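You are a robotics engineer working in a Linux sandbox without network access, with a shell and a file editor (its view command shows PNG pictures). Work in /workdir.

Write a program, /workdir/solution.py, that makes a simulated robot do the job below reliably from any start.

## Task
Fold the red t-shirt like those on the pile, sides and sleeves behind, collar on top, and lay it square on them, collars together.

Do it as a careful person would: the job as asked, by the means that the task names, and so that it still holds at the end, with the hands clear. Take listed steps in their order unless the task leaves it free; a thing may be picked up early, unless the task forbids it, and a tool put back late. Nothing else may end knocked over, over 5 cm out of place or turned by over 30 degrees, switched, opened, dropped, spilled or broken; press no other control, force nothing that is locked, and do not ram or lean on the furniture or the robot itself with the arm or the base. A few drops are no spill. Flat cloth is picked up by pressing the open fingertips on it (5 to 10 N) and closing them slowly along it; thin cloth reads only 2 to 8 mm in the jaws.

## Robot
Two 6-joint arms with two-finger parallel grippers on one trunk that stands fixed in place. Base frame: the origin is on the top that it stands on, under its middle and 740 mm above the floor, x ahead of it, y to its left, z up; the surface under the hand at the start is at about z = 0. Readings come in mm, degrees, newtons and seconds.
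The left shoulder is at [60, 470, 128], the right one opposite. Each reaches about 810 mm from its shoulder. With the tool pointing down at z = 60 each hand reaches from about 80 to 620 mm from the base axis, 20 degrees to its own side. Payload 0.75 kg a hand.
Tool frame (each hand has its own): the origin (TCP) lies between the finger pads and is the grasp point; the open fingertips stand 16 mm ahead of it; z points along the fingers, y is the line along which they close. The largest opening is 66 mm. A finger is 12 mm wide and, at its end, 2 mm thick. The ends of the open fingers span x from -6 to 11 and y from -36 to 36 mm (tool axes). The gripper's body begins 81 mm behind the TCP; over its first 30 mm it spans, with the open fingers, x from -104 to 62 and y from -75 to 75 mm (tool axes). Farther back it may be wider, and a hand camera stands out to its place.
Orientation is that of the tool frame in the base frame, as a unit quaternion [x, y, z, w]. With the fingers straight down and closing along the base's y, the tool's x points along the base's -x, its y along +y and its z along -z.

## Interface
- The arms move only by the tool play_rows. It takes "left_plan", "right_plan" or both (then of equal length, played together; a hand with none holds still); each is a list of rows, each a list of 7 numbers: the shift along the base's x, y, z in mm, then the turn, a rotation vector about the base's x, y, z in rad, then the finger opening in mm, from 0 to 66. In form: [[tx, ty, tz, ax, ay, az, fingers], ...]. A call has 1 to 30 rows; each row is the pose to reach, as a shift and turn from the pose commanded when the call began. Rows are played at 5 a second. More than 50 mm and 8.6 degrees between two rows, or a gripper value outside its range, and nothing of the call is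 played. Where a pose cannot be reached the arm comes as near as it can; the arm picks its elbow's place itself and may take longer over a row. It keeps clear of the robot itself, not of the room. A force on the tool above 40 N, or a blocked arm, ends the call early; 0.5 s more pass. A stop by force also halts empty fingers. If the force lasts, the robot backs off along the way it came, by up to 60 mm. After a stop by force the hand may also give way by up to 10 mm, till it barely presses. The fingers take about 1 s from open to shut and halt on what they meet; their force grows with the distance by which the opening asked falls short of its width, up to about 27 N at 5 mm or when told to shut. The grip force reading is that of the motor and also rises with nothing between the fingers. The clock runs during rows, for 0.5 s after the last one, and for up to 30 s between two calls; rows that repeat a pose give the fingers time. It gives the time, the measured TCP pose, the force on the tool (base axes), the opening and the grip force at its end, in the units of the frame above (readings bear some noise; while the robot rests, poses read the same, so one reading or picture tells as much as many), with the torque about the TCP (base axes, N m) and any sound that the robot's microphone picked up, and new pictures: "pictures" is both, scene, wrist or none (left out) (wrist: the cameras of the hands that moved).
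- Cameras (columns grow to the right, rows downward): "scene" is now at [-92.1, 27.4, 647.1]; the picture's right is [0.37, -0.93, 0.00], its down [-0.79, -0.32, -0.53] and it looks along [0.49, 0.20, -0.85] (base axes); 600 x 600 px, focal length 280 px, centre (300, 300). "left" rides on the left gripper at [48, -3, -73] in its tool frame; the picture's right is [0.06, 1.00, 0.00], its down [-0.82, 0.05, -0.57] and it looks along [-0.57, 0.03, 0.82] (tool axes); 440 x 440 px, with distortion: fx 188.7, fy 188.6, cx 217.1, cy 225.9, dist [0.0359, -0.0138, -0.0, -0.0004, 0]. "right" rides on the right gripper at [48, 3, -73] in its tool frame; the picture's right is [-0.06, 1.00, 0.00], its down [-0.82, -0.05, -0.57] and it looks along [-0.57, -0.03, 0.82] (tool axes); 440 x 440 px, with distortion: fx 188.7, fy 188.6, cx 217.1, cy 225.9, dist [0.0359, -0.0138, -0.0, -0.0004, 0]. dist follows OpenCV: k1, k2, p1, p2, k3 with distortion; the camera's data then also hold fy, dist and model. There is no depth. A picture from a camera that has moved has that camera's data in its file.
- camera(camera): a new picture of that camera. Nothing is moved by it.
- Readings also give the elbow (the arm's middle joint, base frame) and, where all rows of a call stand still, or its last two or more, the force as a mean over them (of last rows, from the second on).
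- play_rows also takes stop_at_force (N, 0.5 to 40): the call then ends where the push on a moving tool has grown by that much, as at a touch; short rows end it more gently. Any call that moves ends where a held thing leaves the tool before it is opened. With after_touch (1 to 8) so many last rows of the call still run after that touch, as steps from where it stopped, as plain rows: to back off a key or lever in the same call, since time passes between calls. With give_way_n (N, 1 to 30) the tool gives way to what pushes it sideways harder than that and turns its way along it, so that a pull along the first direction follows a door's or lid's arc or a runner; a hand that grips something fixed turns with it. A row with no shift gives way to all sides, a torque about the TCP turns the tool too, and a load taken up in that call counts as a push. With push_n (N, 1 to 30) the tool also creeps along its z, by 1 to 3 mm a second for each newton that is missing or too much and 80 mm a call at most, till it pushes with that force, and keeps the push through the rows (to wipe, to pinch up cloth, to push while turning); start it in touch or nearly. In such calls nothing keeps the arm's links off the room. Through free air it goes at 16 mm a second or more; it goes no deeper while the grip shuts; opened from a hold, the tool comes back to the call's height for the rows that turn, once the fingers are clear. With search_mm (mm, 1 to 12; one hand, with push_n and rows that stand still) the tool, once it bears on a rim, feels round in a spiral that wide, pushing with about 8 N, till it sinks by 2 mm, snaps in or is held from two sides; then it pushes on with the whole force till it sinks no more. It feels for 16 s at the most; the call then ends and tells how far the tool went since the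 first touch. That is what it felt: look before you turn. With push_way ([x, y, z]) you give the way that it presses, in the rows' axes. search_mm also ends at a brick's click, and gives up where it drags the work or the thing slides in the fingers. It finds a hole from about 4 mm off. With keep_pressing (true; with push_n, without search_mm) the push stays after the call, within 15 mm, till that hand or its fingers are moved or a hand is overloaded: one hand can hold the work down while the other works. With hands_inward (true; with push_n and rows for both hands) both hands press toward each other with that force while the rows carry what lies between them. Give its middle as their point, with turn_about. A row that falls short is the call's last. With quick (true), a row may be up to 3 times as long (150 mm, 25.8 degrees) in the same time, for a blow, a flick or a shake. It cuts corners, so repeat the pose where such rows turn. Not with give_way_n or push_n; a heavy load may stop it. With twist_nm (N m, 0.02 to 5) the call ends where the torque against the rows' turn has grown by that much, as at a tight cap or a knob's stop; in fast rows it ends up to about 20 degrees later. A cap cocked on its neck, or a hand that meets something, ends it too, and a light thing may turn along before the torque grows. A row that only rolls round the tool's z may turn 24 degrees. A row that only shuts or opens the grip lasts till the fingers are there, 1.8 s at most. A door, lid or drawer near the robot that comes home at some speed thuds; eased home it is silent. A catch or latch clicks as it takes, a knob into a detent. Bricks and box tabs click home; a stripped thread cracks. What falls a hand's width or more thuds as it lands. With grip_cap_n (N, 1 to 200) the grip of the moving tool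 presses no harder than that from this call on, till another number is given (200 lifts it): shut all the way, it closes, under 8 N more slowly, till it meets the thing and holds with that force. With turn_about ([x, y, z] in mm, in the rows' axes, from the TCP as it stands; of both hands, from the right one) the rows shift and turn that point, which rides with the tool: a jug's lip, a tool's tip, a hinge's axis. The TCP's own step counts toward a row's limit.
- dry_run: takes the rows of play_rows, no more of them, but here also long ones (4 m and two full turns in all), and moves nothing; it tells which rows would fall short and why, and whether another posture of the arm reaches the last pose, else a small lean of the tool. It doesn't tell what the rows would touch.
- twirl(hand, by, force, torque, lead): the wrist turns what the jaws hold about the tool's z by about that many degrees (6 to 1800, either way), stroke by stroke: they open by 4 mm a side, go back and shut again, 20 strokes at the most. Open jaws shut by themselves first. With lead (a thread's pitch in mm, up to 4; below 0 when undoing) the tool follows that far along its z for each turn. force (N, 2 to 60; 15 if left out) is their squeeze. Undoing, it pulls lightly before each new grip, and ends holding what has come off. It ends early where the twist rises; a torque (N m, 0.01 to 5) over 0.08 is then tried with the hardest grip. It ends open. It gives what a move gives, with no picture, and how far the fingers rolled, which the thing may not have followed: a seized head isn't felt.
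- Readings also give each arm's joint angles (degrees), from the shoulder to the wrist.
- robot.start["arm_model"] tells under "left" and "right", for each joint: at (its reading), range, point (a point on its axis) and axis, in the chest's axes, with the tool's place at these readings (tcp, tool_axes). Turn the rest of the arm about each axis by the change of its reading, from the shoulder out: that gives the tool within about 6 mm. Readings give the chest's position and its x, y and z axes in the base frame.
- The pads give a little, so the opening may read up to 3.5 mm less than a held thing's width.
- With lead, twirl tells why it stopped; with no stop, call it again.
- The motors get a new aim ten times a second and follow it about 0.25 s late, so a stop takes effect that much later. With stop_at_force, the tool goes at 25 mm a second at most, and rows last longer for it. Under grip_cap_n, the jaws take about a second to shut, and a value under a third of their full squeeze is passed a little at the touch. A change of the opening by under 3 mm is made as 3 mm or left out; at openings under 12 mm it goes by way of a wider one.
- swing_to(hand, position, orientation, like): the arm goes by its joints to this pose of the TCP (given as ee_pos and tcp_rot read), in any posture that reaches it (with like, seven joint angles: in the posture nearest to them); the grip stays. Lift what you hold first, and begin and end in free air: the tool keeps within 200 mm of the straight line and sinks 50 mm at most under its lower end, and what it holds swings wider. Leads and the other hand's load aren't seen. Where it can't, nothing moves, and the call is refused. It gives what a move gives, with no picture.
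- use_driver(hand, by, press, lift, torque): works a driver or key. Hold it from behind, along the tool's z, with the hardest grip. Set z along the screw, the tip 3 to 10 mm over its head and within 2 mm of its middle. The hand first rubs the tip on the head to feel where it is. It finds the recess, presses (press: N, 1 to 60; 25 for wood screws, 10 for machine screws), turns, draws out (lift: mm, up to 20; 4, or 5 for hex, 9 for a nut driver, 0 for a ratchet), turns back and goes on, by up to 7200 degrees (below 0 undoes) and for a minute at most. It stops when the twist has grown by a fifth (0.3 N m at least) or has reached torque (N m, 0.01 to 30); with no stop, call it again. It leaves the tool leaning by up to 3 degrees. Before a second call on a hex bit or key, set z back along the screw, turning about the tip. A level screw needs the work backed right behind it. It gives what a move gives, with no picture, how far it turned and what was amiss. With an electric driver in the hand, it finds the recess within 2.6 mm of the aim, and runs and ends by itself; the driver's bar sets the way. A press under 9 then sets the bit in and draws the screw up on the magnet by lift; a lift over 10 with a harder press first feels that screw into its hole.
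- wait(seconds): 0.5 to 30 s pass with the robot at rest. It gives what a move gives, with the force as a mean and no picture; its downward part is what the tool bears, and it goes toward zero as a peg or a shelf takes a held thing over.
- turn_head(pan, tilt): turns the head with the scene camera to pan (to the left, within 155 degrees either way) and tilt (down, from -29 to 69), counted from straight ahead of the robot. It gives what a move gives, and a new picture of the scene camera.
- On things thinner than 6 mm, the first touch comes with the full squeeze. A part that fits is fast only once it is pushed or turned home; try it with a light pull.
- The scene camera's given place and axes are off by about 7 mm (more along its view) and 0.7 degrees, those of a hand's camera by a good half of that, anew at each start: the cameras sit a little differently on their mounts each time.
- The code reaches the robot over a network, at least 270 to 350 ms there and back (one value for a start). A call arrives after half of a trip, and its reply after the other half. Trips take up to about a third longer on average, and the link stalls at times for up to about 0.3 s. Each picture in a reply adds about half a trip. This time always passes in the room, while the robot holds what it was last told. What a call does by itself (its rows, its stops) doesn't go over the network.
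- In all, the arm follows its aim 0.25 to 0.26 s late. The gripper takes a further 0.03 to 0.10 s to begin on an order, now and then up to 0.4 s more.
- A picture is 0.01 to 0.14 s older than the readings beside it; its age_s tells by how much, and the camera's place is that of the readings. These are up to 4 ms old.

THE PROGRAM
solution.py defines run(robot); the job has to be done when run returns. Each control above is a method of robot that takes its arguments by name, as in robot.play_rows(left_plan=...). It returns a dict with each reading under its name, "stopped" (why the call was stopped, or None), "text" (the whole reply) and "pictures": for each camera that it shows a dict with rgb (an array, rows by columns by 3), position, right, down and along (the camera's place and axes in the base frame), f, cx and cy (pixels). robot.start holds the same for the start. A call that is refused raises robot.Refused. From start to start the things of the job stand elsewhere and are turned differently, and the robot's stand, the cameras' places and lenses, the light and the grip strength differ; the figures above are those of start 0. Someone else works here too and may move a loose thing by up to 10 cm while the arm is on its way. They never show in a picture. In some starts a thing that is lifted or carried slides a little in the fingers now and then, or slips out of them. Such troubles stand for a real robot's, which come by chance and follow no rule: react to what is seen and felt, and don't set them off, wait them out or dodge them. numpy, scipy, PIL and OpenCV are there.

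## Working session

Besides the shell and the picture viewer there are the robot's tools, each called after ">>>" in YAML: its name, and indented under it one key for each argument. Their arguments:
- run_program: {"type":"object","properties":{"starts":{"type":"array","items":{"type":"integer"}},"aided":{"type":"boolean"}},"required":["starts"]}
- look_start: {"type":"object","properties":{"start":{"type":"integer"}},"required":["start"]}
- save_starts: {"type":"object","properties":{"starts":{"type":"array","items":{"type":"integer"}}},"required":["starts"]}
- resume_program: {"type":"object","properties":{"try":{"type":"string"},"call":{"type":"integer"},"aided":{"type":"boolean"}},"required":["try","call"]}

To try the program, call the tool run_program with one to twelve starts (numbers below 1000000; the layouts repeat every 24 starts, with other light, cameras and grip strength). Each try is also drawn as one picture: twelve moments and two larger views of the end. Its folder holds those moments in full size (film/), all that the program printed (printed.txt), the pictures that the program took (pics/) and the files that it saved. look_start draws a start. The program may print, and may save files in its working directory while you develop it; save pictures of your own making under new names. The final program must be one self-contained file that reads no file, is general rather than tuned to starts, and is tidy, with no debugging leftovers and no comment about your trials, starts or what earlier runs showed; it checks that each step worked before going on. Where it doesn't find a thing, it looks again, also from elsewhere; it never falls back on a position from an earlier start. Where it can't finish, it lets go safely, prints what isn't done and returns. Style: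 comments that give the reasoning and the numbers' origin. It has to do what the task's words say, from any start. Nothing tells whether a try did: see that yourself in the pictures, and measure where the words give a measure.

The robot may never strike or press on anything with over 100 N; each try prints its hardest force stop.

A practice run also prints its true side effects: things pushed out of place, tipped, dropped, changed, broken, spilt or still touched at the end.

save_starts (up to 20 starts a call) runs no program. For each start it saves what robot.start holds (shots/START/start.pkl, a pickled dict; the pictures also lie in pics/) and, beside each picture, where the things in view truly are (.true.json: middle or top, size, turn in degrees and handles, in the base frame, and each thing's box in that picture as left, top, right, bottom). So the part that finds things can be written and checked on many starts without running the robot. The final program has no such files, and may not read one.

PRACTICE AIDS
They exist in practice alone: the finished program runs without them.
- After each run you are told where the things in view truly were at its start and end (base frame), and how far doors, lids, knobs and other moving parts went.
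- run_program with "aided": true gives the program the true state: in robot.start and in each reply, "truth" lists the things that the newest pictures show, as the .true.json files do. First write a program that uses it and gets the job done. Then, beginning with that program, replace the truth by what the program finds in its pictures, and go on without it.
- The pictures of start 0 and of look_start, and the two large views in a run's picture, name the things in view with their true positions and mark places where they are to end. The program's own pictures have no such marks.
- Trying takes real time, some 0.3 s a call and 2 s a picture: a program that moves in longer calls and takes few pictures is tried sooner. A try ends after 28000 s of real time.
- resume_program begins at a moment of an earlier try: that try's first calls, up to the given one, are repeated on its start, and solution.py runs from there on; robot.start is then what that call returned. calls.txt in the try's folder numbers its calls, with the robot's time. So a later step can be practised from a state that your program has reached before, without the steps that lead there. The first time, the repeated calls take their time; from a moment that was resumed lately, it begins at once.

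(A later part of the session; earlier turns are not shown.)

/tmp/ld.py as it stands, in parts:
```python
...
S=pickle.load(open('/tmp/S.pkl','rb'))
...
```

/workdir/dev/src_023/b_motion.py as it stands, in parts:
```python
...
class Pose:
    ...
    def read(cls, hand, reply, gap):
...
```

```bash
cd /workdir; cat src/f_spread.py
```

```text
# ---------------------------------------------------------------- spreading the shirt

def best_corners(view):
    """The likeliest true corners of the shirt. A cuff shows as a straight 100 mm between two
    corners; its upper one is the sharper and has the longer edge beside it."""
    found = corners(view)
    ranked = []
    for before, corner, after in zip(found[-1:] + found[:-1], found, found[1:] + found[:1]):
        score = min(corner.bend, 90) + 0.3 * min(*corner.sides, 60)
        for mate, side in ((before, 0), (after, 1)):
            span = dist(corner.point, mate.point)
            if 84 < span < 112 and corner.sides[side] > 0.85 * span and min(corner.bend, mate.bend) > 50:
                score += 60 + 0.2 * min(corner.sides[1 - side], 50)
        ranked.append((score, corner))
    return [corner for _, corner in sorted(ranked, key=lambda pair: -pair[0])]


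def find_top(view, sides):
    """The best fit of the collar and one shoulder with its sleeve: its error, side and frame."""
    fits = []
    for side in sides:
        matcher = Matcher(view.cloth, view.known, (SHIRT_TOP * [1, side])[::side])
        frame = matcher.search()
        if frame:
            fits.append((matcher.cost(frame), side, frame))
    error, side, frame = min(fits, key=lambda fit: fit[0], default=(Matcher.FAR, 0, None))
    if frame: log('top', frame.origin.round(), round(frame.angle), side, round(error, 1)); snap('top', view, frame.place(SHIRT_TOP * [1, side]))
    return error, side, frame


def find_hem(view):
    """The frame of the hem if it lies open on the near side, else None."""
    matcher = Matcher(view.cloth, view.known, SHIRT_HEM)
    frame = matcher.search(max_angle=35)
    if frame: log('hem', frame.origin.round(), round(frame.angle), round(matcher.cost(frame), 1)); snap('hem', view, frame.place(SHIRT_HEM))
    # A wavy hem fits within 4.3 mm; other edges do that only when they lie at a slant.
    return frame if frame and abs(frame.angle) < 35 and matcher.cost(frame) + abs(frame.angle) / 25 < 4.5 else None


def shows_print(view, frame):
    """Whether half of the sun on the chest (3000 mm^2 and more) shows where it belongs."""
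    return (view.yellow & (norms(GRID - frame.place(PRINT)) < 60)).sum() * CELL ** 2 > 1500


def sleeve_tip(frame, side):
    return Corner(frame.place(SLEEVE_TIP * [1, side]), np.array([0.23, -0.97 * side]) @ frame.axes)


def far_tips(view, held):
    """How far the shirt trails from where it is held, and the corners at that end, best first.
    Of a cuff's two corners, the sleeve's tip tends to lie farther from the robot."""
    edge = outline(view.cloth)
    if not len(edge):
        raise Setback('the shirt is out of sight')
    end = edge[np.argmax(norms(edge - held))]
    curled = Corner(end, unit(held - end))   # a tip that has curled up shows no corner
    tips = [c for c in corners(view) if dist(c.point, held) > dist(end, held) - 80] + [curled]
    tips.sort(key=lambda c: 25 * (c is curled) - dist(c.point, held) - 0.25 * c.point[0])
    log('tips', round(dist(end, held)), [round(dist(c.point, held)) for c in tips]); snap('trail', view, dots=[tips[0].point])
    return dist(end, held), tips


def beside_left_foot(x):
    """How far left the left hand can work at this x: 195 mm from its arm's foot."""
    return SHOULDER[LEFT][1] - math.sqrt(max(0, 195 ** 2 - (x - SHOULDER[LEFT][0]) ** 2))


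# The first side is held at the ends of its crease, a little outside it, as the fold rolls in.
HEM_HOLD, SHOULDER_HOLD = np.array([LENGTH - 18, -HEM_CREASE - 2]), np.array([50, -SHOULDER_CREASE - 2])
SURE_FIT = 2.9     # mean error of an outline; crumpled cloth fits no better than 3.2 mm
SLEEVE_SPAN = 435  # the holds on the sleeves' tips are 458 mm apart, less what the pinches gather
FULL_TRAIL = 380   # sleeve to sleeve is 494 mm, of which 400 and more show behind the hand


class Spreader(Worker):
    def __init__(self, robot):
        super().__init__(robot)
        self.failed_starts = 0
        self.crease_error = {LEFT: 0, RIGHT: 0}   # how far inside its aim each hand's end of the crease came out

    def take_first(self, view, hand, found, tries=2, floor=0):
        """Pinches the first of these corners that the hand can reach, and gives that corner."""
        for corner in found:
            grips = {hand: Grip.on(corner, hand, floor)}
            if self.choose_poses(grips):
                self.pinch(view, grips, tries)
                return corner
        raise Setback('no corner of the shirt is within reach')

    def take_any_corner(self):
        """Gives the left hand a corner. The shirt will come out chest down if that is the sleeve
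        that a wearer's right arm goes through; tells whether it is known to be the other one."""
        def with_corners(camera):
            view = View(camera, table=self.table)
            return view if corners(view) else None
        view, floor = self.look_for('the red shirt', with_corners), 0
        if self.from_pile(GRID[view.cloth].mean(0)) < 0:
            view, floor = View(view.camera, PILE_HEIGHT + 15, self.table), PILE_HEIGHT
        found, wrong_sleeve = best_corners(view), None
        error, side, top = find_top(view, (1, -1))
        if error < SURE_FIT:
            found.insert(0, sleeve_tip(top, side))
            wrong_sleeve = found[0] if (side == 1) == shows_print(view, top) else None
        # After a pinch that failed, the next corner gets its turn.
        first = self.failed_starts % max(1, len(found))
        self.failed_starts += 1
        snap('corner', view, dots=[found[first].point], box=(620, -150, 540, -380))
        taken = self.take_first(view, LEFT, found[first:] + found[:first], 1, floor)
        self.failed_starts = 0
        return taken is wrong_sleeve

    def trail(self):
        """Hangs the shirt from the left hand, so that it untangles, and trails it out over the table."""
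        pile = self.pile.place(FOLDED).max(0)
        x, y = max(310, min(self.table.far - 200, pile[0] + 60)), max(-20, pile[1] + 30)
        yaw = wrap(self.twist[LEFT] + 90, 180) - 55
        for tries_left in (1, 0):
            # Near its foot the arm reads its own speeding up as a force, so the swing starts gently.
            done = self.arms.move(Leg({LEFT: to(by=[0, 0, max(0, 135 - self.place_of(LEFT)[2])])}, 250),
                                  Leg({LEFT: to([260, 220, 440], yaw + 30)}, 280, ease=True, swing=True),
                                  Leg({LEFT: to([x, y, 560], yaw)}, 300), Leg(rows=2),
                                  Leg({LEFT: to([x, y + 25, 460])}, 200),
                                  Leg({LEFT: to([(2 * x + 275) / 3, y + 170, 420], yaw + 20)}, 300),
                                  Leg({LEFT: to([(x + 550) / 3, 380, 250])}, 300),
                                  Leg({LEFT: to([275, 480, 130])}, 250), pictures='scene')
            state(self, 'trailed', LEFT)
            self.check_hold(LEFT)
            if done:
                break
            if not tries_left:
                raise Setback('the hand was held up')
        self.twist[LEFT] = -90

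    def take_two_tips(self, change_over):
        """Whatever the shirt hangs by, a sleeve or a corner of the hem hangs lowest. The left hand
        changes over to that till the shirt trails at full length; then the right takes the tip."""
        for tries_left in (3, 2, 1, 0):
            self.trail()
            view, held = self.look(), self.place_of(LEFT)[:2]
            length, tips = far_tips(view, held)
            if not tries_left or not change_over and length > FULL_TRAIL:
                return self.take_first(view, RIGHT, tips)
            self.let_go(LEFT)
            self.stand_back()
            view = self.look()
            self.take_first(view, LEFT, far_tips(view, held)[1])
            change_over = False

    def hang(self, middle, span, heading=90, height=400):
        """Lifts the line between the hands and brings it there."""
        here, first = self.line()
        slack = min(span, self.span()) - 10
        self.carry(Leg(self.both(here, first, slack, [max(self.place_of(h)[2] + 40, 150) for h in HANDS]), 200),
                   Leg(self.both((2 * here + middle) / 3, (2 * first + heading) / 3, slack, 330), 280, taut=True),
                   Leg(self.both(middle, heading, span, height), 220, taut=True), Leg(rows=2))

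    def lay_away(self, span):
        """Lays the hanging shirt down away from the robot, so that its lowest part lies near."""
        y = np.clip(self.pile.place(FOLDED)[:, 1].max() + 215, 135, 200)
        near = 190 + max(0, y - 160)
        far = min(near + 275, self.table.far - 65)
        self.hang(np.array([near, y]), span)
        self.carry(Leg(self.both([near, y], 90, span, 345), 150), Leg(self.both([far - 25, y], 90, span, 120), 250),
                   Leg(self.both([far, y], 90, span, 80), 150), pictures='scene')
        state(self, 'away %.0f' % span, LEFT, RIGHT)

    def lay_toward(self, span):
        """Lays it down toward the robot. The right hand stays well above the pile."""
        far = min(self.table.far - 60, 530)
        near = np.clip(self.table.far - 390, 130, 210)
        y = beside_left_foot(near) - span / 2
        self.hang(np.array([far - 30, y]), span)
        self.carry(Leg(self.both([far, y], 90, span, 350), 150), Leg(self.both([near + 30, y], 90, span, [80, 115]), 250),
                   Leg(self.both([near, y], 90, span, [40, 85]), 150), pictures='scene')
        state(self, 'toward %.0f' % span, LEFT, RIGHT)

    def free_sleeve(self, view):
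        """The tip of a sleeve that has hung down between the hands, or None, and whether that is
        sure. It lies nearest the robot. A cuff is 100 mm wide; the hem's corners have longer sides."""
        error, side, top = find_top(view, (1, -1))
        if error < SURE_FIT:
            return sleeve_tip(top, side), True
        free = [c for c in corners(view) if min(dist(c.point, self.place_of(h)) for h in HANDS) > 120]
        lowest = min(free, key=lambda c: c.point[0], default=None)
        log('cuff', lowest and (lowest.point.round(), lowest.sides))
        return lowest if lowest and min(lowest.sides) < 118 else None, False

    def open_hem(self):
        """Lays the shirt out till it has hung by both sleeves; then its hem lies open. Else the
        nearer hand changes over to the free sleeve. Gives no hem if the shirt is tangled."""
        span = self.span() + 35
        for tries_left in (3, 2, 1, 0):
            self.lay_away(min(span, SLEEVE_SPAN))
            view = self.look()
            hem = find_hem(view)
            if hem:
                return view, hem
            tip, sure = self.free_sleeve(view)
            if not (tip and tries_left):
                break
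            hand = min(HANDS, key=lambda h: dist(self.place_of(h), tip.point))
            if not self.pinch_poses(hand, Grip.on(tip, hand)):
                break
            self.let_go(hand)
            self.take_first(view, hand, [tip])
            span = SLEEVE_SPAN if sure else self.span() + 45
        return view, None

    def open_top(self):
        """Held by a sleeve and the hem's other end, the shirt lays its free shoulder out flat.
        A twisted sleeve keeps the collar folded, so the left wrist tries other turns."""
        twist = self.twist[LEFT]
        for span, turn in ((SLEEVE_SPAN - 10, 0), (SLEEVE_SPAN, 120), (SLEEVE_SPAN, -120)):
            self.twist[LEFT] = twist + turn
            self.lay_toward(span)
            view = self.look()
            error, _, top = find_top(view, [1])
            if error < SURE_FIT or error < 4.5 and shows_print(view, top):
                return view, top
        raise Setback('the collar did not come to lie open')

    def take_crease(self, view, hand, spot, axis, skew=0):
        """Moves the hand's hold to an end of the crease; axis runs from hem to collar."""
        self.let_go(hand)
        inward = axis + 180 * (hand == LEFT)
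        spot = spot - self.crease_error[hand] * way(axis + 90)
        self.pinch(view, {hand: Grip(spot, axis + 90 + skew, axis, inward, width=65, least=TWO_PLIES)})

    def spread(self):
        """From any heap to a hold by both ends of one side's crease, pinched from the chest's side."""
        change_over, tangles = self.take_any_corner(), 0
        for _ in range(5):
            self.take_two_tips(change_over)
            view, hem = self.open_hem()
            # A tangle falls out when the shirt hangs from one hand; if not, then from another corner.
            tangles += not hem
            change_over = not hem and tangles % 2 == 0
            if not hem:
                log('TANGLED')
                self.let_go(RIGHT)
                self.park(RIGHT)
                continue
            self.take_crease(view, RIGHT, hem.place([LENGTH - HEM_HOLD[0], HEM_HOLD[1]]), hem.angle)
            view, top = self.open_top()
            if shows_print(view, top):
                # The jaws follow the shoulder's slope, so that both tips are well on the cloth.
                return self.take_crease(view, LEFT, top.place(SHOULDER_HOLD * MIRROR), top.angle + 180, skew=-12)
            # With the other sleeve in the left hand it will come out the other way up.
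            log('WRONG WAY UP')
            self.let_go(LEFT, RIGHT)
            self.stand_back()
            self.take_first(self.look(), LEFT, [sleeve_tip(top, 1)])
        raise Setback('the shirt did not open')
```

```bash
cd /workdir; cat src/g_fold.py src/y_debug.py src/z_exp.py; cat tools/build.sh; cat /tmp/ld.py
```

```text
# ---------------------------------------------------------------- folding

MARKS = np.array([70, 150, 230, 310, 390])   # where the width is measured, down from the neck
CREASES = np.interp(MARKS, [28, LENGTH], [SHOULDER_CREASE, HEM_CREASE])
BITE = 30   # how much of the hem, or of the half fold, is taken in the jaws


class Folder(Spreader):
    def __init__(self, robot):
        super().__init__(robot)
        self.landing_error = np.zeros(3)   # down, across and turn, in the pile's frame

    def see(self, shape, guess, height, max_error, what):
        """Finds a shape at or near its expected frame; someone may have moved the shirt."""
        view = self.look(height)
        if not view.cloth.any():
            raise Setback('the shirt is out of sight')
        view.cloth = blobs(view.cloth)[0]
        matcher = Matcher(view.cloth, view.known, shape)
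        moved = GRID[view.cloth].mean(0) - GRID[paint(guess.place(shape))].mean(0)
        guesses = [guess] + [Frame(guess.origin + moved, guess.angle + turn) for turn in (-12, 0, 12)]
        frame = min((matcher.polish(matcher.polish(f)) for f in guesses), key=matcher.cost)
        log('see', what, frame.origin.round(), round(frame.angle), 'from', guess.origin.round(), round(guess.angle), round(matcher.cost(frame), 1), log_extent(view.cloth, frame, 1, MARKS), log_extent(view.cloth, frame, 0, [-60, 0, 60]))
        snap(what.replace(' ', '_'), view, frame.place(shape), box=(600, -60, 540, -200))
        state(self, 'seen')
        if matcher.cost(frame) > max_error:
            raise Setback(what + ' did not come out right')
        return view, frame

    def best_place(self, shape, hold, angles, wish, usable=lambda frame: True):
        """The frame in which a shape keeps clear of pile, pole, wall and the left arm's foot,
        with room for the left hand at its hold; wish gives the further cost of places."""
        from_pile = -depth_inside(paint(self.pile.place(FOLDED)))
        shape = resample(shape, 30)
        holds = square_grid(240, 8) + [200, 260]
        short = lambda need, have: np.maximum(0, need - have.reshape(len(holds), -1).min(1))
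        best = []
        for angle in angles:
            turned = Frame([0, 0], angle)
            place = lambda p: holds[:, None] + turned.place(np.reshape(p, (-1, 2)) - hold)
            points = place(shape)
            cost = (4 * short(45, sample(from_pile, points)) + 3 * short(80, norms(points))
                    + 3 * short(130, norms(points - SHOULDER[LEFT][:2])) + 4 * short(200, norms(holds - SHOULDER[LEFT][:2]))
                    + 2 * short(55, self.table.far - points[..., 0]) + 0.15 * short(110, self.table.far - points[..., 0])
                    + 4 * short(30, points[..., 0] - self.table.near) + wish(place, angle))
            best.append((cost.min(), Frame(holds[np.argmin(cost)] - turned.place(hold), angle)))
        frames = [frame for _, frame in sorted(best, key=lambda pair: pair[0])]
        return next(filter(usable, frames), frames[0])

    def lay_first_side(self):
        """Held by the ends of its crease, the first side hangs folded; drawn down toward the
        robot, the shirt comes to lie on its chest with that side on top."""
        span = dist(HEM_HOLD, SHOULDER_HOLD) + 18   # the soft arms need so much more to draw it taut
        frame = self.best_place(ONE_SIDE_IN, SHOULDER_HOLD, range(-112, -79, 4), lambda place, angle: (
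            0.15 * norms(place([220, 0])[:, 0] - [280, 180]) + 0.3 * abs(angle + 92)))
        holds, outward = frame.place([SHOULDER_HOLD, HEM_HOLD]), frame.axes[1]
        # How high each hand is when the sleeve, or the hem's corner, meets the table.
        landing = np.array([SLEEVE_TIP[1] - SHOULDER_HOLD[1] - 22, HEM_CORNER[1] - HEM_HOLD[1]])

        def line(z):
            # The hands go back faster than they sink, which draws the cloth flat; a near wall cuts that short.
            ends = holds + (15 + V('draw', 1.12) * (min(z, landing[0]) - 12)) * outward
            ends[:, 0] = np.minimum(ends[:, 0], self.table.far - 42 - 0.5 * np.maximum(0, landing - z))
            return ends.mean(0), azimuth(ends[0] - ends[1])
        leg = lambda z, tilt, speed: Leg(self.both(*line(z), span, z, tilt), speed, taut=True)
        middle, heading = line(landing[0])
        self.hang(middle - 20 * outward, span, heading, landing[0] + 75)
        state(self, 'hung %.0f' % self.span(), LEFT, RIGHT)
        self.carry(leg(landing[0] + 45, 0, 80), leg(landing[0], 0, 120), leg(landing[1], 8, 200), leg(150, 18, 220), leg(70, 30, 220))
        self.carry(leg(22, 30, 120), leg(12, 30, 60))
        state(self, 'laid %.0f' % self.span(), LEFT, RIGHT)
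        self.let_go(LEFT, RIGHT)
        return frame

    @staticmethod
    def first_side_error(view, frame):
        return extent(view.cloth, frame, 1, MARKS)[:, 0] + CREASES

    def see_first_side(self, guess):
        view, frame = self.see(OPEN_SIDE, guess, 3, 5.8, 'the first side')
        # The shoulder spreads when the shirt is turned over, so there it had better be narrow than wide.
        too_narrow = self.first_side_error(view, frame)
        if too_narrow[:2].min() < -17 or np.abs(too_narrow).max() > 29:
            # A tilted hand gathers more cloth on one side, and will do so again.
            for hand, error in zip(HANDS, too_narrow[[0, -1]]):
                self.crease_error[hand] = np.clip(self.crease_error[hand] + error / 2, -10, 10)
            raise Setback('the first side is folded askew')
        return view, frame

    def fold_second_side(self, view, frame):
        """Turns the far side over by its sleeve and its hem."""
        holds = {RIGHT: [419, 139], LEFT: [118, 226]}
        self.pinch(view, {h: Grip(frame.place(p), frame.angle + 90, 90, frame.angle - 90, slack=50) for h, p in holds.items()})
        outward = frame.axes[1]
        # The pinches draw the shirt 13 mm their way, and the sleeve's bend rolls in further.
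        # A first side that is too wide is made up for in part, so that the collar stays near the middle.
        too_wide = max(0, -self.first_side_error(view, frame)[:2].mean())
        creases = {LEFT: SHOULDER_CREASE + V('sleeve_more', 21) - 0.7 * too_wide, RIGHT: HEM_CREASE + V('hem_more', 2)}
        legs = []
        for part in (0.15, 0.35, 0.5, 0.65, 0.85, 1):
            goals = {}
            for hand, (down, out) in holds.items():
                pose = self.arms.pose(hand)
                gathered = 6 + 14 * abs(way(pose.yaw + 90) @ outward)
                arm = out - creases[hand] - gathered
                across = creases[hand] + arm * math.cos(math.pi * part) + gathered * (1 - part) ** 2
                z = 0.8 * arm * math.sin(math.pi * part) + (18 if hand == RIGHT else 28) * min(1, 2 * part)
                goals[hand] = to(self.aim(hand, frame.place([down, across]), z), lean=(1 - part) * pose.lean + part * 35 * outward)
            legs.append(Leg(goals, 160))
        self.carry(*legs[:-1])
        self.carry(legs[-1])
        state(self, 'flap', LEFT, RIGHT)
        self.let_go(LEFT, RIGHT)
        return Frame(frame.origin + 13 * outward, frame.angle)

    def see_strip(self, guess):
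        view, frame = self.see(STRIP, guess, 8, 5.5, 'the second side')
        too_wide = np.diff(extent(view.cloth, frame, 1, MARKS))[:, 0] - 2 * CREASES
        if too_wide[:3].max() > 26 or too_wide.max() > 36 or too_wide[:3].min() < -28:
            raise Setback('the sides are not folded to the width of the pile')
        return view, frame

    def end_grips(self, frame, down, sides, inset, **how):
        """Grips near both corners of the far end, with the inner fingertips at `down`."""
        return {hand: Grip(frame.place([down + how['gap'] / 2, side - SIDE[hand] * inset]), frame.angle, frame.angle + 90,
                           frame.angle + 180 + 45 * SIDE[hand], slack=12, width=55, **how)
                for hand, side in zip(HANDS, sides[::-1])}

    def hem_grips(self, frame, down, sides):
        # On a slanting strip the fold ends near the pole. There the right wrist cannot make
        # room, so the left hand must have its wide side away from it.
        heading = frame.angle + 90
        return self.end_grips(frame, down, sides, 17, gap=40, thick=12, least=ONE_PLY, heading=heading,
                              facing=heading if heading < 72 else None)

    def hem_in_reach(self, frame, spare):
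        return all(self.choose_poses(self.hem_grips(Frame(frame.origin + off, frame.angle), LENGTH - BITE, [-HEM_CREASE, HEM_CREASE]))
                   for off in ([spare, 0], [0, spare], [0, -spare]))

    def turn_strip(self, view, frame):
        """Both hands reach both ends of the strip only if it points ahead. Two fingertips press
        on it and slide it round, the hem away from the robot, drawing it a little taut."""
        spots = {LEFT: np.array(V('spot', [95, 15])), RIGHT: np.array([350, -35])}
        reach = lambda place, points: norms(place(points) - SHOULDER[RIGHT][:2]).max(1)
        goal = self.best_place(STRIP, [44, 57], range(-36, 1, 4), lambda place, angle: (
            0.5 * np.maximum(600, reach(place, [[44, -57], [427, -57]])) + 0.3 * abs(angle)
            + 2 * np.maximum(0, place([[427, -57], [427, 57]])[..., 0].max(1) - self.table.far + 104)
            + 0.3 * np.maximum(0, 70 - place([0, 0])[:, 0, 0])), lambda frame: self.hem_in_reach(frame, 10))
        frames = [frame]
        for part in (1 / 3, 2 / 3):
            middle = (1 - part) * frame.place([220, 0]) + part * goal.place([220, 0])
            frames.append(self.best_place(STRIP, spots[LEFT], [frame.angle + part * (goal.angle - frame.angle)],
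                                          lambda place, angle: 0.5 * norms(place([220, 0])[:, 0] - middle)))
        frames.append(goal)
        goals = lambda k, z: {h: to(self.aim(h, frames[k].place(spots[h] - [SIDE[h] * 2.5 * k, 0]), z[h]),
                                    frames[k].angle + 90 * (h == RIGHT), gap=0) for h in HANDS}
        self.approach({h: self.arms.goal_pose(self.arms.pose(h), g) for h, g in goals(0, {LEFT: 50, RIGHT: 40}).items()})
        press = dict(push_n=5, push_way=[0, 0, -1])
        for hand in HANDS:
            self.arms.move(Leg({hand: goals(0, {LEFT: 28, RIGHT: 20})[hand]}, 50), Leg(rows=7), **press)
        z = {h: self.place_of(h)[2] for h in HANDS}
        self.arms.move(*(Leg(goals(k, z), 110, rows=3, taut=True) for k in range(1, len(frames))), **press)
        state(self, 'slid', LEFT, RIGHT)
        self.arms.move(Leg({h: to(by=[0, 0, 60]) for h in HANDS}, 150))
        return goal

    def far_end(self, view, frame):
        """How far down the inner fingertips go to pinch the far end, and where its sides are."""
        sides = extent(view.cloth, frame, 1, [extent(view.cloth, frame, 0, [0])[0, 1] - 45])[0]
        return extent(view.cloth, frame, 0, sides + [21, -21])[:, 1].mean() - BITE, sides

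    def fold_in_half(self, view, frame):
        """Lays the hem on the shoulders, which makes the shirt as long as those on the pile."""
        heading = frame.angle + 90
        down, sides = self.far_end(view, frame)
        self.pinch(view, self.hem_grips(frame, down, sides))
        span, across, last = self.span() + 4, sides.mean(), V('hem_at', 44) + BITE

        def leg(part, z, tilt, speed=180):
            return Leg(self.both(frame.place([down + part * (last - down), across * (1 - part)]), heading, span, z, tilt), speed)
        self.carry(leg(0.04, 50, 0, 120), leg(0.2, 125, 4), leg(0.45, 165, 14), leg(0.7, 145, 24), leg(0.88, 90, 30))
        self.carry(leg(0.97, 48, 33, 120), leg(1, 26, 33, 60))
        state(self, 'halved', LEFT, RIGHT)
        log('leans', [(round(self.arms.pose(h).yaw), self.arms.pose(h).lean.round().tolist()) for h in HANDS], round(hands_gap({h: self.arms.pose(h) for h in HANDS})))
        self.let_go(LEFT, RIGHT)
        return Frame(frame.place([10, 0]), frame.angle)

    def see_package(self, guess):
        return self.see(FOLDED, guess, 15, 7, 'the half fold')

    def target(self):
        """Where to lay the shirt: on the pile, less what an earlier laying has missed it by."""
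        middle = np.array([FOLDED_LENGTH / 2, 0])
        turned = Frame(self.pile.place(middle - self.landing_error[:2]), self.pile.angle - self.landing_error[2])
        return Frame(turned.place(-middle), turned.angle)

    def put_on_pile(self, view, frame):
        """Lifted by its fold and laid down toward the robot, the shirt turns over."""
        final = lambda: wrap(self.target().angle + 180) + 90
        ends = extent(view.cloth, frame, 0, [-53, 53]).mean(0)
        middle = extent(view.cloth, frame, 1, [60, 110, 160]).mean()
        down, sides = self.far_end(view, frame)
        # A flap that the jaws miss would sag and open the side, so they go well onto the upper half.
        self.pinch(view, self.end_grips(frame, down, sides, V('inset', 21), gap=44, thick=24, least=FOUR_PLIES, heading=final(),
                                        scoop=V('scoop', 11)))
        span, across, hang = self.span() + 4, sides.mean(), down - ends[0]
        # The collar lands a little too far and is drawn flat, till the middles match.
        last = down - ends.mean() + FOLDED_LENGTH / 2 + V('further', 12)
        first = last - hang - V('drag', 6)
        here = lambda back, z: self.both(frame.place([down - back, across]), frame.angle + 90, span, z)
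        over = lambda part, z, tilt=0: self.both(self.target().place([first + part * (last - first), middle - across - 3]), final(),
                                                 span, PILE_HEIGHT + z, tilt)
        self.carry(Leg(here(15, 70), 120), Leg(here(90, hang + 20), 160), Leg(here(90, hang + 105), 160),
                   Leg(over(0, hang + 65), 150, taut=True, ease=True), Leg(over(0, hang + 35), 60), pictures='scene')
        state(self, 'lifted', LEFT, RIGHT)
        snap_raw('lifted', self.picture())
        pile = self.pile_now(3.5)
        log('pile now', self.pile.local(pile.origin).round(), round(wrap(pile.angle - self.pile.angle)))
        if dist(pile.origin, self.pile.origin) > 20:   # someone has moved it meanwhile
            self.arms.room.pile = pile
            self.carry(Leg(over(0, hang + 35), 80, taut=True, ease=True))
        self.carry(Leg(over(0, hang + 5), 60), Leg(over(0.3, 0.82 * hang, 10), 110),
                   Leg(over(0.62, 0.56 * hang, 25), 130), Leg(over(0.85, 0.34 * hang, 35), 130))
        self.carry(Leg(over(0.96, 38, 35), 100), Leg(over(1, V('final_z', 18), 35), 60), pictures='scene')
        state(self, 'placed %.0f %.0f' % (hang, last), LEFT, RIGHT)
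        snap('held', self.look(PILE_HEIGHT + 21), self.pile.place(FOLDED), around=self.pile.place([108, 0]))
        log('leans', [self.arms.pose(h).lean.round() for h in HANDS], round(hands_gap({h: self.arms.pose(h) for h in HANDS})))
        self.let_go(LEFT, RIGHT)

    def check_on_pile(self):
        """Measures the shirt against the pile as it was seen before, with the task's tolerances."""
        state(self, 'end'); log_truth(self)
        view, frame = self.see(FOLDED, self.pile, PILE_HEIGHT + 21, 9, 'the shirt on the pile')
        sides = extent(view.cloth, frame, 1, np.arange(45, 195, 8))
        ends = extent(view.cloth, frame, 0, np.arange(-64, 65, 8))
        # The collar dips between the neck's corners; these mark the top edge.
        box = np.array([[np.percentile(ends[:, 0], 15), np.median(ends[:, 1])], np.median(sides, axis=0)])
        wanted = np.array([[0, FOLDED_LENGTH], [-FOLDED_WIDTH / 2, FOLDED_WIDTH / 2]])
        box_corners = lambda spans: np.array(list(itertools.product(*spans)))
        off = self.pile.local(frame.place(box_corners(box))) - box_corners(wanted)
        points = frame.local(outline(view.cloth))
        proud = np.r_[box[:, 0] - points.min(0), points.max(0) - box[:, 1]]
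        log('final size', np.diff(box - wanted).ravel().round(), 'turn', round(wrap(frame.angle - self.pile.angle)), 'off', off.round().T.tolist(), 'proud', proud.round())
        snap('final', view, self.pile.place(FOLDED), around=self.pile.place([108, 0]))
        snap_wrist(self)
        if not (np.abs(off).max() < 25 and np.abs(np.diff(box - wanted)).max() < 25):
            # Part of a miss is chance; the part that the arms' own errors make will come again.
            self.landing_error += 0.6 * np.clip([*off.mean(0), wrap(frame.angle - self.pile.angle)], [-20, -20, -8], [20, 20, 8])
            raise Setback('the shirt does not lie square on the pile')
        # The pile may have been moved meanwhile. Its side alone shows as a band of up to 15 mm.
        if (morph(view.blue, cv2.MORPH_OPEN, 15 + 25) & morph(view.cloth, cv2.MORPH_DILATE, 30)).any():
            raise Setback('the shirt does not cover the pile')
        if proud.max() > 15:
            raise Setback('something sticks out of the folded shirt')
        if not shows_print(view, frame):
            raise Setback('the chest is not on top')
        # The sun lies straight below the collar.
        aside = frame.local(GRID[view.yellow & view.cloth].mean(0))[1] - box[1].mean()
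        log('sun aside', round(aside))
        if abs(aside) > 25:
            raise Setback('the collar is not in the middle')

    def step(self, see, act, frame):
        """Looks whether the last step worked, and does the next; again if it spoilt nothing."""
        for tries_left in (2, 1, 0):
            view, frame = see(frame)
            try:
                frame = act(view, frame)
                self.stand_back()
                return frame
            except Setback as why:
                log('SETBACK in step', why)
                if not tries_left:
                    raise
                self.put_down()

    def fold(self):
        self.spread()
        frame = self.lay_first_side()
        self.stand_back()
        frame = self.step(self.see_first_side, self.fold_second_side, frame)
        for _ in range(2):
            frame = self.step(self.see_strip, self.turn_strip, frame)
            if self.hem_in_reach(self.see_strip(frame)[1], 0):
                break
        frame = self.step(self.see_strip, self.fold_in_half, frame)
        self.step(self.see_package, self.put_on_pile, frame)
        self.check_on_pile()


import json, time
LOG, T0, JOB, KEY, VARIANT, SNAPS = [], time.time(), None, 0, {}, [0]
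def log(*a):
    line = ' '.join(str(x) for x in a)
    if JOB: line = '%5.1f #%d ' % (JOB.arms.reply['time_s'], JOB.calls) + line
    LOG.append(line)
    if JOB:
        with open('log.txt', 'a') as f: f.write(line + '\n')
def log_extent(mask, frame, axis, marks):
    out = []
    for m in marks:
        try: out.append(extent(mask, frame, axis, [m])[0])
        except Setback: out.append([np.nan] * 2)
    return np.array(out).T.tolist()
def V(name, default):
    return VARIANT.get(name, default)
def state(job, tag, *hands):
    r = job.arms.reply
    t = [t for t in r.get('truth') or [] if t['name'].startswith('red')]
    log(tag, 'real %.0f' % (time.time() - T0), *['%s %s F%s w%s/%s' % (h[0], job.place_of(h).round(), np.round(r[h + '_force']), r[h + '_grip_width'], r[h + '_finger_force']) for h in hands],
        *([np.array(t[0]['own_corners']).astype(int).tolist(), t[0]['neck'], t[0]['top_z']] if t and tag.split()[0] not in ('pinched',) else []))
    t = [t for t in r.get('truth') or [] if t['name'].startswith('folded blue')]
    if t:
        now = np.r_[t[0]['centre'][:2], t[0]['yaw']]
        if PILES and np.abs(now - PILES[-1]).max() > 1.5: log('PILE MOVED', now - PILES[-1], 'at', tag)
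        PILES.append(now)
PILES = []
def log_truth(job):
    for t in job.arms.reply.get('truth') or []:
        if t['name'].startswith(('red', 'folded')): log('TRUTH', json.dumps(t))
def _save(tag, im):
    SNAPS[0] += 1
    if JOB: cv2.imwrite('snap_%03d_%s.jpg' % (SNAPS[0], tag), np.ascontiguousarray(im[:, :, ::-1]), [cv2.IMWRITE_JPEG_QUALITY, 92])
def _draw(view, poly=None, dots=()):
    im = np.clip(view.rgb ** 0.8 * 200, 0, 255).astype(np.uint8); im[~view.seen] = 0
    if poly is not None:
        for p in resample(poly, 10): cv2.circle(im, tuple(int(v) for v in to_cell(p).round()), 0, (0, 255, 0), 1)
    for p in dots: cv2.circle(im, tuple(int(v) for v in to_cell(p).round()), 2, (0, 255, 255), -1)
    return im
def _crop(im, x1, x0, y1, y0):
    a, b = to_cell([x1, y1]).astype(int), to_cell([x0, y0]).astype(int)
    return im[max(a[1], 0):b[1], max(a[0], 0):b[0]]
def snap(tag, view, poly=None, dots=(), box=(620, 20, 540, -200), around=None):
    if around is not None: box = (around[0] + 160, around[0] - 160, around[1] + 160, around[1] - 160)
    _save(tag, _crop(_draw(view, poly, dots), *box))
def snap_wrist(job):
    _save('wrist', job.robot.camera(camera='right')['pictures']['right']['rgb'])
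def snap_raw(tag, camera):
    _save('raw' + tag, camera['rgb'][90:480, 110:520])
def snap_pinch(view, close, grip, pose, shift):
    ends = lambda c: [c + s * grip.gap / 2 * way(pose.yaw + 90) for s in (-1, 1)]
    cut = lambda im, c: cv2.getRectSubPix(im, (110, 110), tuple(float(v) for v in to_cell(c)))
    c = grip.spot + (0 if shift is None else shift)
    _save('pinch' + pose.hand[0], np.vstack([cut(_draw(view, dots=ends(grip.spot)), grip.spot), cut(_draw(close, dots=ends(c)), c)]))
class Counted:
    def __init__(s, robot, job): s.robot, s.job, s.start, s.Refused = robot, job, robot.start, robot.Refused
    def __getattr__(s, name):
        def call(**kw):
            if s.job.arms.reply['time_s'] > globals().get('HARD_STOP', 1e9): raise TimeoutError
            r = getattr(s.robot, name)(**kw); s.job.calls += 1
            with open('texts.txt', 'a') as f: f.write('--- %d %s\n%s\n' % (s.job.calls, name, '\n'.join(l for l in r['text'].split('\n') if not l.startswith(('left_', 'right_', 'chest', 'head', 'time_s')))[:600]))
            return r
        return call
def setup(job):
    global JOB, KEY
    JOB = job; job.calls = 0
    job.robot = job.arms.robot = Counted(job.robot, job)
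    t = [t for t in job.robot.start.get('truth') or [] if t['name'].startswith('red')]
    if t:
        n = min(range(24), key=lambda n: dist(HEAPS[n], t[0]['centre']))
        KEY = ORDER.index(n) if n in ORDER else n
        log('layout', n, 'key', KEY)
ORDER = [1, 3, 6, 8, 11, 12, 13, 14, 16, 17, 19, 21]
HEAPS = [[222, 184], [90, 149], [51, 211], [169, 197], [93, 211], [141, 243], [129, 221], [105, 160], [74, 167], [22, 209], [144, 50], [174, 90], [120, 107], [56, 166], [110, 143], [112, 170], [15, 179], [243, 183], [92, 149], [81, 205], [12, 156], [101, 155], [152, 136], [85, 159]]


MAX_ATTEMPTS, HARD_STOP = 5, 225


def run(robot):
    job = Folder(robot)
    setup(job)
    job.survey()
    try:
        for attempt in range(MAX_ATTEMPTS):
            key = KEY + attempt
            VARIANT.update(scoop=[9, 16][key % 2], inset=[15, 22][key // 2 % 2])
            VARIANT.update(globals().get('FORCE', {}))
            log('ATTEMPT', attempt, VARIANT)
            try:
                job.fold()
                log('DONE'); print('done', job.arms.reply['time_s'], attempt, end='; ')
                return
            except Setback as why:
                log('SETBACK', why)
                print(why, round(job.arms.reply['time_s']), end='; ')
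                if 'FINAL' in VARIANT or any('final size' in l for l in LOG): return
                job.put_down()
    except TimeoutError:
        print('time')
#!/bin/bash
cd /workdir; cat src/[a-y]_*.py src/${1:-z_exp.py} > solution.py; python3 -m py_compile solution.py && echo built
exec(open('/workdir/tools/lib2.py').read())
import re
S=pickle.load(open('/tmp/S.pkl','rb'))
for s in S:
    t=Table.__new__(Table); t.near,t.far=s['table']; t.mask=(GRID_X>t.near+8)&(GRID_X<t.far+25); s['table']=t
    s['pile']=Frame(*s['pile']); s['frame']=Frame(*s['frame'])
def fit(view,guess,shape=FOLDED):
    view.cloth=blobs(view.cloth)[0]; m=Matcher(view.cloth,view.known,shape)
    moved = GRID[view.cloth].mean(0) - GRID[paint(guess.place(shape))].mean(0)
    f=min((m.polish(m.polish(g)) for g in [guess]+[Frame(guess.origin+moved,guess.angle+t) for t in(-12,0,12)]),key=m.cost); return f,m.cost(f)
```

```bash
cd /workdir; cat tools/lib2.py; cat tools/finalset.py; python3 - <<'E'
exec(open('/tmp/ld.py').read())
print(len(S)); print({k:type(v) for k,v in S[0].items()})
for k,v in S[-1].items():
    if k not in('final','held','camera','cam'): print(k, str(v)[:300])
E
ls /tmp/*.py
```

```text
import json,glob,sys,os,pickle
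def log(*a): print(*a)
for _f in sorted(glob.glob('/workdir/src/[a-y]_*.py')): exec(compile(open(_f).read(),_f,'exec'))
def load(f):
    f=f[:-4] if f.endswith('.png') else f
    c=json.load(open(f+'.json')); c['rgb']=cv2.imread(f+'.png')[:,:,::-1].copy()
    return c
def show(v,crop=(700,-200,620,-380),edge=True):
    im=np.clip(v.rgb*200,0,255).astype(np.uint8); im[~v.seen]=0
    im[~v.known]=(im[~v.known]*0.6+np.array([0,50,0])).astype(np.uint8)
    if edge and v.cloth is not None:
        cs=cv2.findContours(v.cloth.astype(np.uint8),cv2.RETR_LIST,cv2.CHAIN_APPROX_NONE)[0]; cv2.drawContours(im,cs,-1,(0,255,255),1)
    return im
def crop(im,x1=700,x0=-200,y1=620,y0=-380):
    a=to_cell([x1,y1]).astype(int); b=to_cell([x0,y0]).astype(int); return im[max(a[1],0):b[1],max(a[0],0):b[0]].copy()
def dot(im,p,col=(255,255,0),r=3): cv2.circle(im,tuple(to_cell(p).round().astype(int)),r,col,-1)
def line(im,P,col=(0,255,0),closed=False): cv2.polylines(im,[np.round(16*to_cell(np.array(P,float))).astype(np.int32)],closed,col,1,cv2.LINE_AA,4)
def tile(ims,cols,out,scale=1):
    ims=list(ims)
    H=max(i.shape[0] for i in ims);W=max(i.shape[1] for i in ims)
    ims=[cv2.copyMakeBorder(i,0,H-i.shape[0]+2,0,W-i.shape[1]+2,cv2.BORDER_CONSTANT) for i in ims]
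    while len(ims)%cols: ims.append(np.zeros_like(ims[0]))
    m=np.vstack([np.hstack(ims[i:i+cols]) for i in range(0,len(ims),cols)])
    if scale!=1: m=cv2.resize(m,None,fx=scale,fy=scale,interpolation=cv2.INTER_AREA if scale<1 else cv2.INTER_CUBIC)
    cv2.imwrite(out,m[:,:,::-1])
def label(im,t,s=0.55):
    im=np.ascontiguousarray(im); cv2.putText(im,str(t),(4,16),0,s,(0,0,0),3); cv2.putText(im,str(t),(4,16),0,s,(255,255,0),1); return im
def truth_of(n):
    T={}
    for m in [k for k in map(int,os.listdir('/workdir/shots')) if k%24==n%24]:
        for g in glob.glob(f'/workdir/shots/{m}/pics/*.true.json'):
            for t in json.load(open(g))['things']: T[t['name']]=t
    return T
def runs(k): return sorted(glob.glob(f'/workdir/runs/{k:03d}_*'),key=lambda d:int(d.split('start')[1]))
def num(d): return int(d.split('start')[1])

class DV:
    def __init__(s,o):
        u=lambda a:np.unpackbits(a)[:GRID_X.size].reshape(GRID_X.shape)>0
        s.cloth,s.known,s.yellow=u(o['cloth']),u(o['known']),u(o['yellow']); s.jpg=o['jpg']
    def im(s): return cv2.imdecode(s.jpg,1)
def dataset(): return [o for f in sorted(glob.glob('/workdir/dev/ds_*.pkl')) for o in pickle.load(open(f,'rb'))]
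def held_by(o,h):
    d=np.linalg.norm(o['own']-o['hands'][h],axis=1); k=int(np.argmin(d))
    return 'abBA'[k] if d[k]<60 else 'n' if np.linalg.norm(o['neck']-o['hands'][h])<95 else '?'
def state_of(o): return ''.join(held_by(o,h) for h in sorted(o['hands']))
# the finals of some runs: pictures, the pile as seen, and the truth
import re
exec(open('/workdir/tools/lib2.py').read())
def finalset(ks):
    out=[]
    for k in ks:
      for d in runs(k):
        L=open(d+'/log.txt').read()
        m=re.search(r'see the shirt on the pile \[\s*(\S+)\s+(\S+)\s*\] (\S+) from \[\s*(\S+)\s+(\S+)\s*\] (\S+)',L)
        if not m: continue
        T={}
        for l in L[:m.start()].split('\n'):
            if 'TRUTH' in l: t=json.loads(l[l.find('{'):]); T[t['name']]=t
        fr=Frame([float(m[1]),float(m[2])],float(m[3])); pile=Frame([float(m[4]),float(m[5])],float(m[6]))
        fs=sorted(glob.glob(d+'/pics/*_scene.json')); found=None
        for i,f in enumerate(fs):
            c=load(f[:-5]); u=project(c,at(fr.place([108,0]),60))[0]
            im=cv2.getRectSubPix(c['rgb'],(150,150),tuple(map(float,u))); p=im[45:105,45:105].astype(float)
            sun=((p[...,2]<0.8*p[...,1])&(p[...,1]>0.8*p[...,0])&(p[...,0]>120)).sum(); dark=(im.max(-1)<60).mean()
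            if sun>250 and (found is None or dark<found[0]-0.002): found=dark,i
            elif found is not None and sun<250: break
        if not found: continue
        t=re.search(r'table (\S+) (\S+)',L); table=Table.__new__(Table); table.near,table.far=float(t[1]),float(t[2]); table.mask=(GRID_X>table.near+8)&(GRID_X<table.far+25)
        out.append(dict(name='%d/%d'%(k,num(d)),final=load(fs[found[1]][:-5]),held=load(fs[found[1]-1][:-5]) if glob.glob(d+'/snap*held*') else None,pile=pile,frame=fr,table=table,red=T['red t-shirt'],blue=T.get('folded blue t-shirt'),log=L[:m.end()]))
    return out
47
{'name': <class 'str'>, 'final': <class 'dict'>, 'held': <class 'NoneType'>, 'red': <class 'dict'>, 'blue': <class 'dict'>, 'log': <class 'str'>, 'table': <class '__main__.Table'>, 'pile': <class '__main__.Frame'>, 'frame': <class '__main__.Frame'>}
name 23/91
red {'name': 'red t-shirt', 'centre': [49.0, -180.0, 55.0], 'corners': [[180.0, -135.0, 52.0], [-13.0, -69.0, 63.0], [-70.0, -224.0, 68.0], [99.0, -322.0, 38.0]], 'top_z': 78.0, 'own_corners': [[133.0, -144.0, 47.0], [112.0, -240.0, 49.0], [121.0, -199.0, 54.0], [76.0, -152.0, 58.0]], 'lies_open': 0.3, 
blue None
log   0.0 #0 layout 19 key 10
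  3.5 #2 table -128.0 616.0 pile [ 162. -211.] 162
  3.5 #2 ATTEMPT 0 {'scoop': 9, 'inset': 22}
  3.5 #2 top [188. 175.] 176 -1 6.4
  6.8 #3 pinch left [ 35. 302.] closing -93 yaw -51 [-13.  16.] guess [0. 0.] shift [ -4. -16.]
 11.5 #4 pinched real 58 l [ 32. 300.   2.] F[
table <__main__.Table object at 0x7f7c1ccb31d0>
pile <__main__.Frame object at 0x7f7c1cc7c950>
frame <__main__.Frame object at 0x7f7c1ccb32f0>
/tmp/a.py
/tmp/cal.py
/tmp/cal2.py
/tmp/cal3.py
/tmp/cal4.py
/tmp/cal5.py
/tmp/cal6.py
/tmp/ex2.py
/tmp/expo.py
/tmp/lay.py
/tmp/ld.py
/tmp/m.py
/tmp/p49.py
/tmp/pp.py
/tmp/t.py
/tmp/t1.py
/tmp/t11.py
/tmp/t2.py
/tmp/t3.py
/tmp/t4.py
/tmp/t5.py
/tmp/t6.py
/tmp/t7.py
/tmp/t8.py
/tmp/t9.py
/tmp/v.py
```

```bash
cd /workdir; ls -t /tmp/*.py | head -6; for f in $(ls -t /tmp/*.py | head -4); do echo "## $f"; cat $f; done; python3 - <<'E'
exec(open('/tmp/ld.py').read())
print(S[-1]['red'])
E
```

```text
/tmp/cal6.py
/tmp/cal5.py
/tmp/cal4.py
/tmp/cal3.py
/tmp/cal2.py
/tmp/ld.py
## /tmp/cal6.py
exec(open('/tmp/ld.py').read())
E=[]
NECKLINE=both_sides(COLLAR)
for s in S:
    if not s['blue']: continue
    v=View(s['final'],58,s['table']); v.cloth=blobs(v.cloth)[0]; P=s['pile']; pts=P.local(outline(v.cloth))
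    tp=Frame(s['blue']['centre'][:2],s['blue']['yaw']-90); n=tp.local(np.array(s['red']['neck']))
    top=pts[pts[:,0]<pts[:,0].min()+70,1]; mid=(top.min()+top.max())/2; low=pts[pts[:,0]>170,1]; mid2=(low.min()+low.max())/2
    w=View(s['final'],72,s['table']); y=w.yellow&w.cloth; sun=P.local(GRID[y].mean(0)) if y.any() else np.zeros(2)
    m=Matcher(v.cloth,v.known,NECKLINE)
    f=min((m.polish(Frame(P.place([pts[:,0].min(),mid+o]),P.angle+t)) for o in(-24,-8,8,24) for t in(-6,6)),key=m.cost)
    c=P.local(f.place([12,0]))[1]
    pred=sun[1]+(sun[1]-mid2)*0.7
    print(s['name'].ljust(6),'true %4d'%n[1],'z',s['red']['neck'][2],'collar %4d cost %.1f'%(c,m.cost(f)),'sun %4d pred %4d'%(sun[1],pred),'mid %4d %4d'%(mid,mid2),'| true off %4d seen off %4d sun off %4d'%(n[1]-mid,c-mid,sun[1]-(mid+mid2)/2),'sun down %d'%(sun[0]-pts[:,0].min()))
    E.append([c-n[1],sun[1]-n[1],pred-n[1],sun[1]-(mid+mid2)/2-(n[1]-mid)])
E=np.array(E); print(np.median(E,0),E.std(0),1.48*np.median(np.abs(E-np.median(E,0)),0))
## /tmp/cal5.py
exec(open('/tmp/ld.py').read())
for s in S:
    v=View(s['final'],55,s['table']); v.cloth=blobs(v.cloth)[0]; P=s['pile']; o=outline(v.cloth); pts=P.local(o)
    hull=cv2.convexHull(o.astype(np.float32)); d=np.array([cv2.pointPolygonTest(hull,tuple(map(float,p)),True) for p in o])
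    body=pts[:,0]>pts[:,0].min()+25
    L=d[body&(pts[:,1]<-55)&(pts[:,0]<190)].max(); R=d[body&(pts[:,1]>55)&(pts[:,0]<190)].max(); B=d[pts[:,0]>=190].max()
    out=''
    if s['blue']:
        tp=Frame(s['blue']['centre'][:2],s['blue']['yaw']-90); oc=np.array(s['red']['own_corners']); c=tp.local(np.array(s['red']['corners']))
        out=str(np.c_[tp.local(oc),oc[:,2]].round().astype(int).tolist())+' corners across %d %d'%(c[:,1].min(),c[:,1].max())
    print(s['name'].ljust(6),'notch L %2d R %2d B %2d'%(L,R,B),out)
## /tmp/cal4.py
exec(open('/tmp/ld.py').read())
E=[];LL=[]
for s in S:
    v=View(s['final'],55,s['table']); v.cloth=blobs(v.cloth)[0]; P=s['pile']; pts=P.local(outline(v.cloth))
    ext=re.findall(r'see the half fold .*?(\[\[.*?\]\]) (\[\[.*\]\])',s['log'])[-1]; w=np.array(eval(ext[0],{'nan':np.nan})); e=np.array(eval(ext[1],{'nan':np.nan}))
    L0=(e[1]-e[0])[[0,2]].mean(); W0=w[1,0]-w[0,0]; LL.append([L0,np.ptp(pts[:,0]),int(s['name'][:2])])
    if s['held'] is None: continue
    rows=lambda p,a,b:p[(p[:,0]>p[:,0].min()+a)&(p[:,0]<p[:,0].min()+b)]
    u=rows(pts,0,70); lo=rows(pts,170,300)
    h=View(s['held'],55,s['table']); c=P.local(GRID[h.cloth]); top=rows(c,0,70)
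    l,r=top[np.argmin(top[:,1])],top[np.argmax(top[:,1])]
    hid=[sample(h.known,P.place([p+[0,k*4]]))[0]<0.5 for p,k in((l,-1),(r,1))]
    print(s['name'].ljust(6),'half %3d x %3d'%(W0,L0),'final len %3d'%np.ptp(pts[:,0]),'all %4d %4d'%(pts[:,1].min(),pts[:,1].max()),'top %4d %4d'%(u[:,1].min(),u[:,1].max()),'fold %4d %4d'%(lo[:,1].min(),lo[:,1].max()),'held %4d %4d'%(l[1],r[1]),np.array(hid).astype(int),'gain',round(np.ptp(u[:,1])-W0))
LL=np.array(LL); print(np.polyfit(LL[:,0],LL[:,1],1),(LL[:,1]-LL[:,0]).mean(),(LL[:,1]-LL[:,0]).std(),LL[:,1].std(),LL[:,0].mean(),(LL[:,1]-LL[:,0])[LL[:,2]==23])
## /tmp/cal3.py
exec(open('/tmp/ld.py').read())
E=[];ims=[]
for s in S:
    if s['held'] is None: continue
    v=View(s['final'],55,s['table']); f,cost=fit(v,s['pile']); pts=s['pile'].local(outline(v.cloth))-[108.5,0]
    seen=np.c_[pts.min(0),pts.max(0)].ravel()-[-113,107,-90,96]
    h=View(s['held'],55,s['table']); m=Matcher(h.cloth,h.known,FOLDED)
    g=min((m.polish(m.polish(Frame(s['pile'].origin,s['pile'].angle+t))) for t in(-8,0,8)),key=m.cost)
    P=s['pile']; loc=lambda fr:np.r_[P.local(fr.origin),P.local(fr.place([217,0]))[1],wrap(fr.angle-P.angle)]
    c=P.local(GRID[h.cloth]); 
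    print(s['name'].ljust(6),'final',loc(f).round(),'held',loc(g).round(),'hidden %.2f'%(1-m.errors(g)[1].mean()),'seen',seen.round(),'top',round(c[:,0].min()-108.5+113))
    E.append(loc(g)-loc(f))
    im=show(h,edge=False); line(im,g.place(FOLDED),(0,255,0),True); line(im,f.place(FOLDED),(0,0,255),True); a=P.place([108,0]); ims.append(label(cv2.resize(crop(im,a[0]+160,a[0]-160,a[1]+160,a[1]-160),None,fx=1.5,fy=1.5),s['name'],.45))
E=np.array(E); print(E.mean(0).round(1),E.std(0).round(1)); tile(ims,7,'out/a.png')
{'name': 'red t-shirt', 'centre': [49.0, -180.0, 55.0], 'corners': [[180.0, -135.0, 52.0], [-13.0, -69.0, 63.0], [-70.0, -224.0, 68.0], [99.0, -322.0, 38.0]], 'top_z': 78.0, 'own_corners': [[133.0, -144.0, 47.0], [112.0, -240.0, 49.0], [121.0, -199.0, 54.0], [76.0, -152.0, 58.0]], 'lies_open': 0.3, 'neck': [158.0, -208.0, 43.0]}
```

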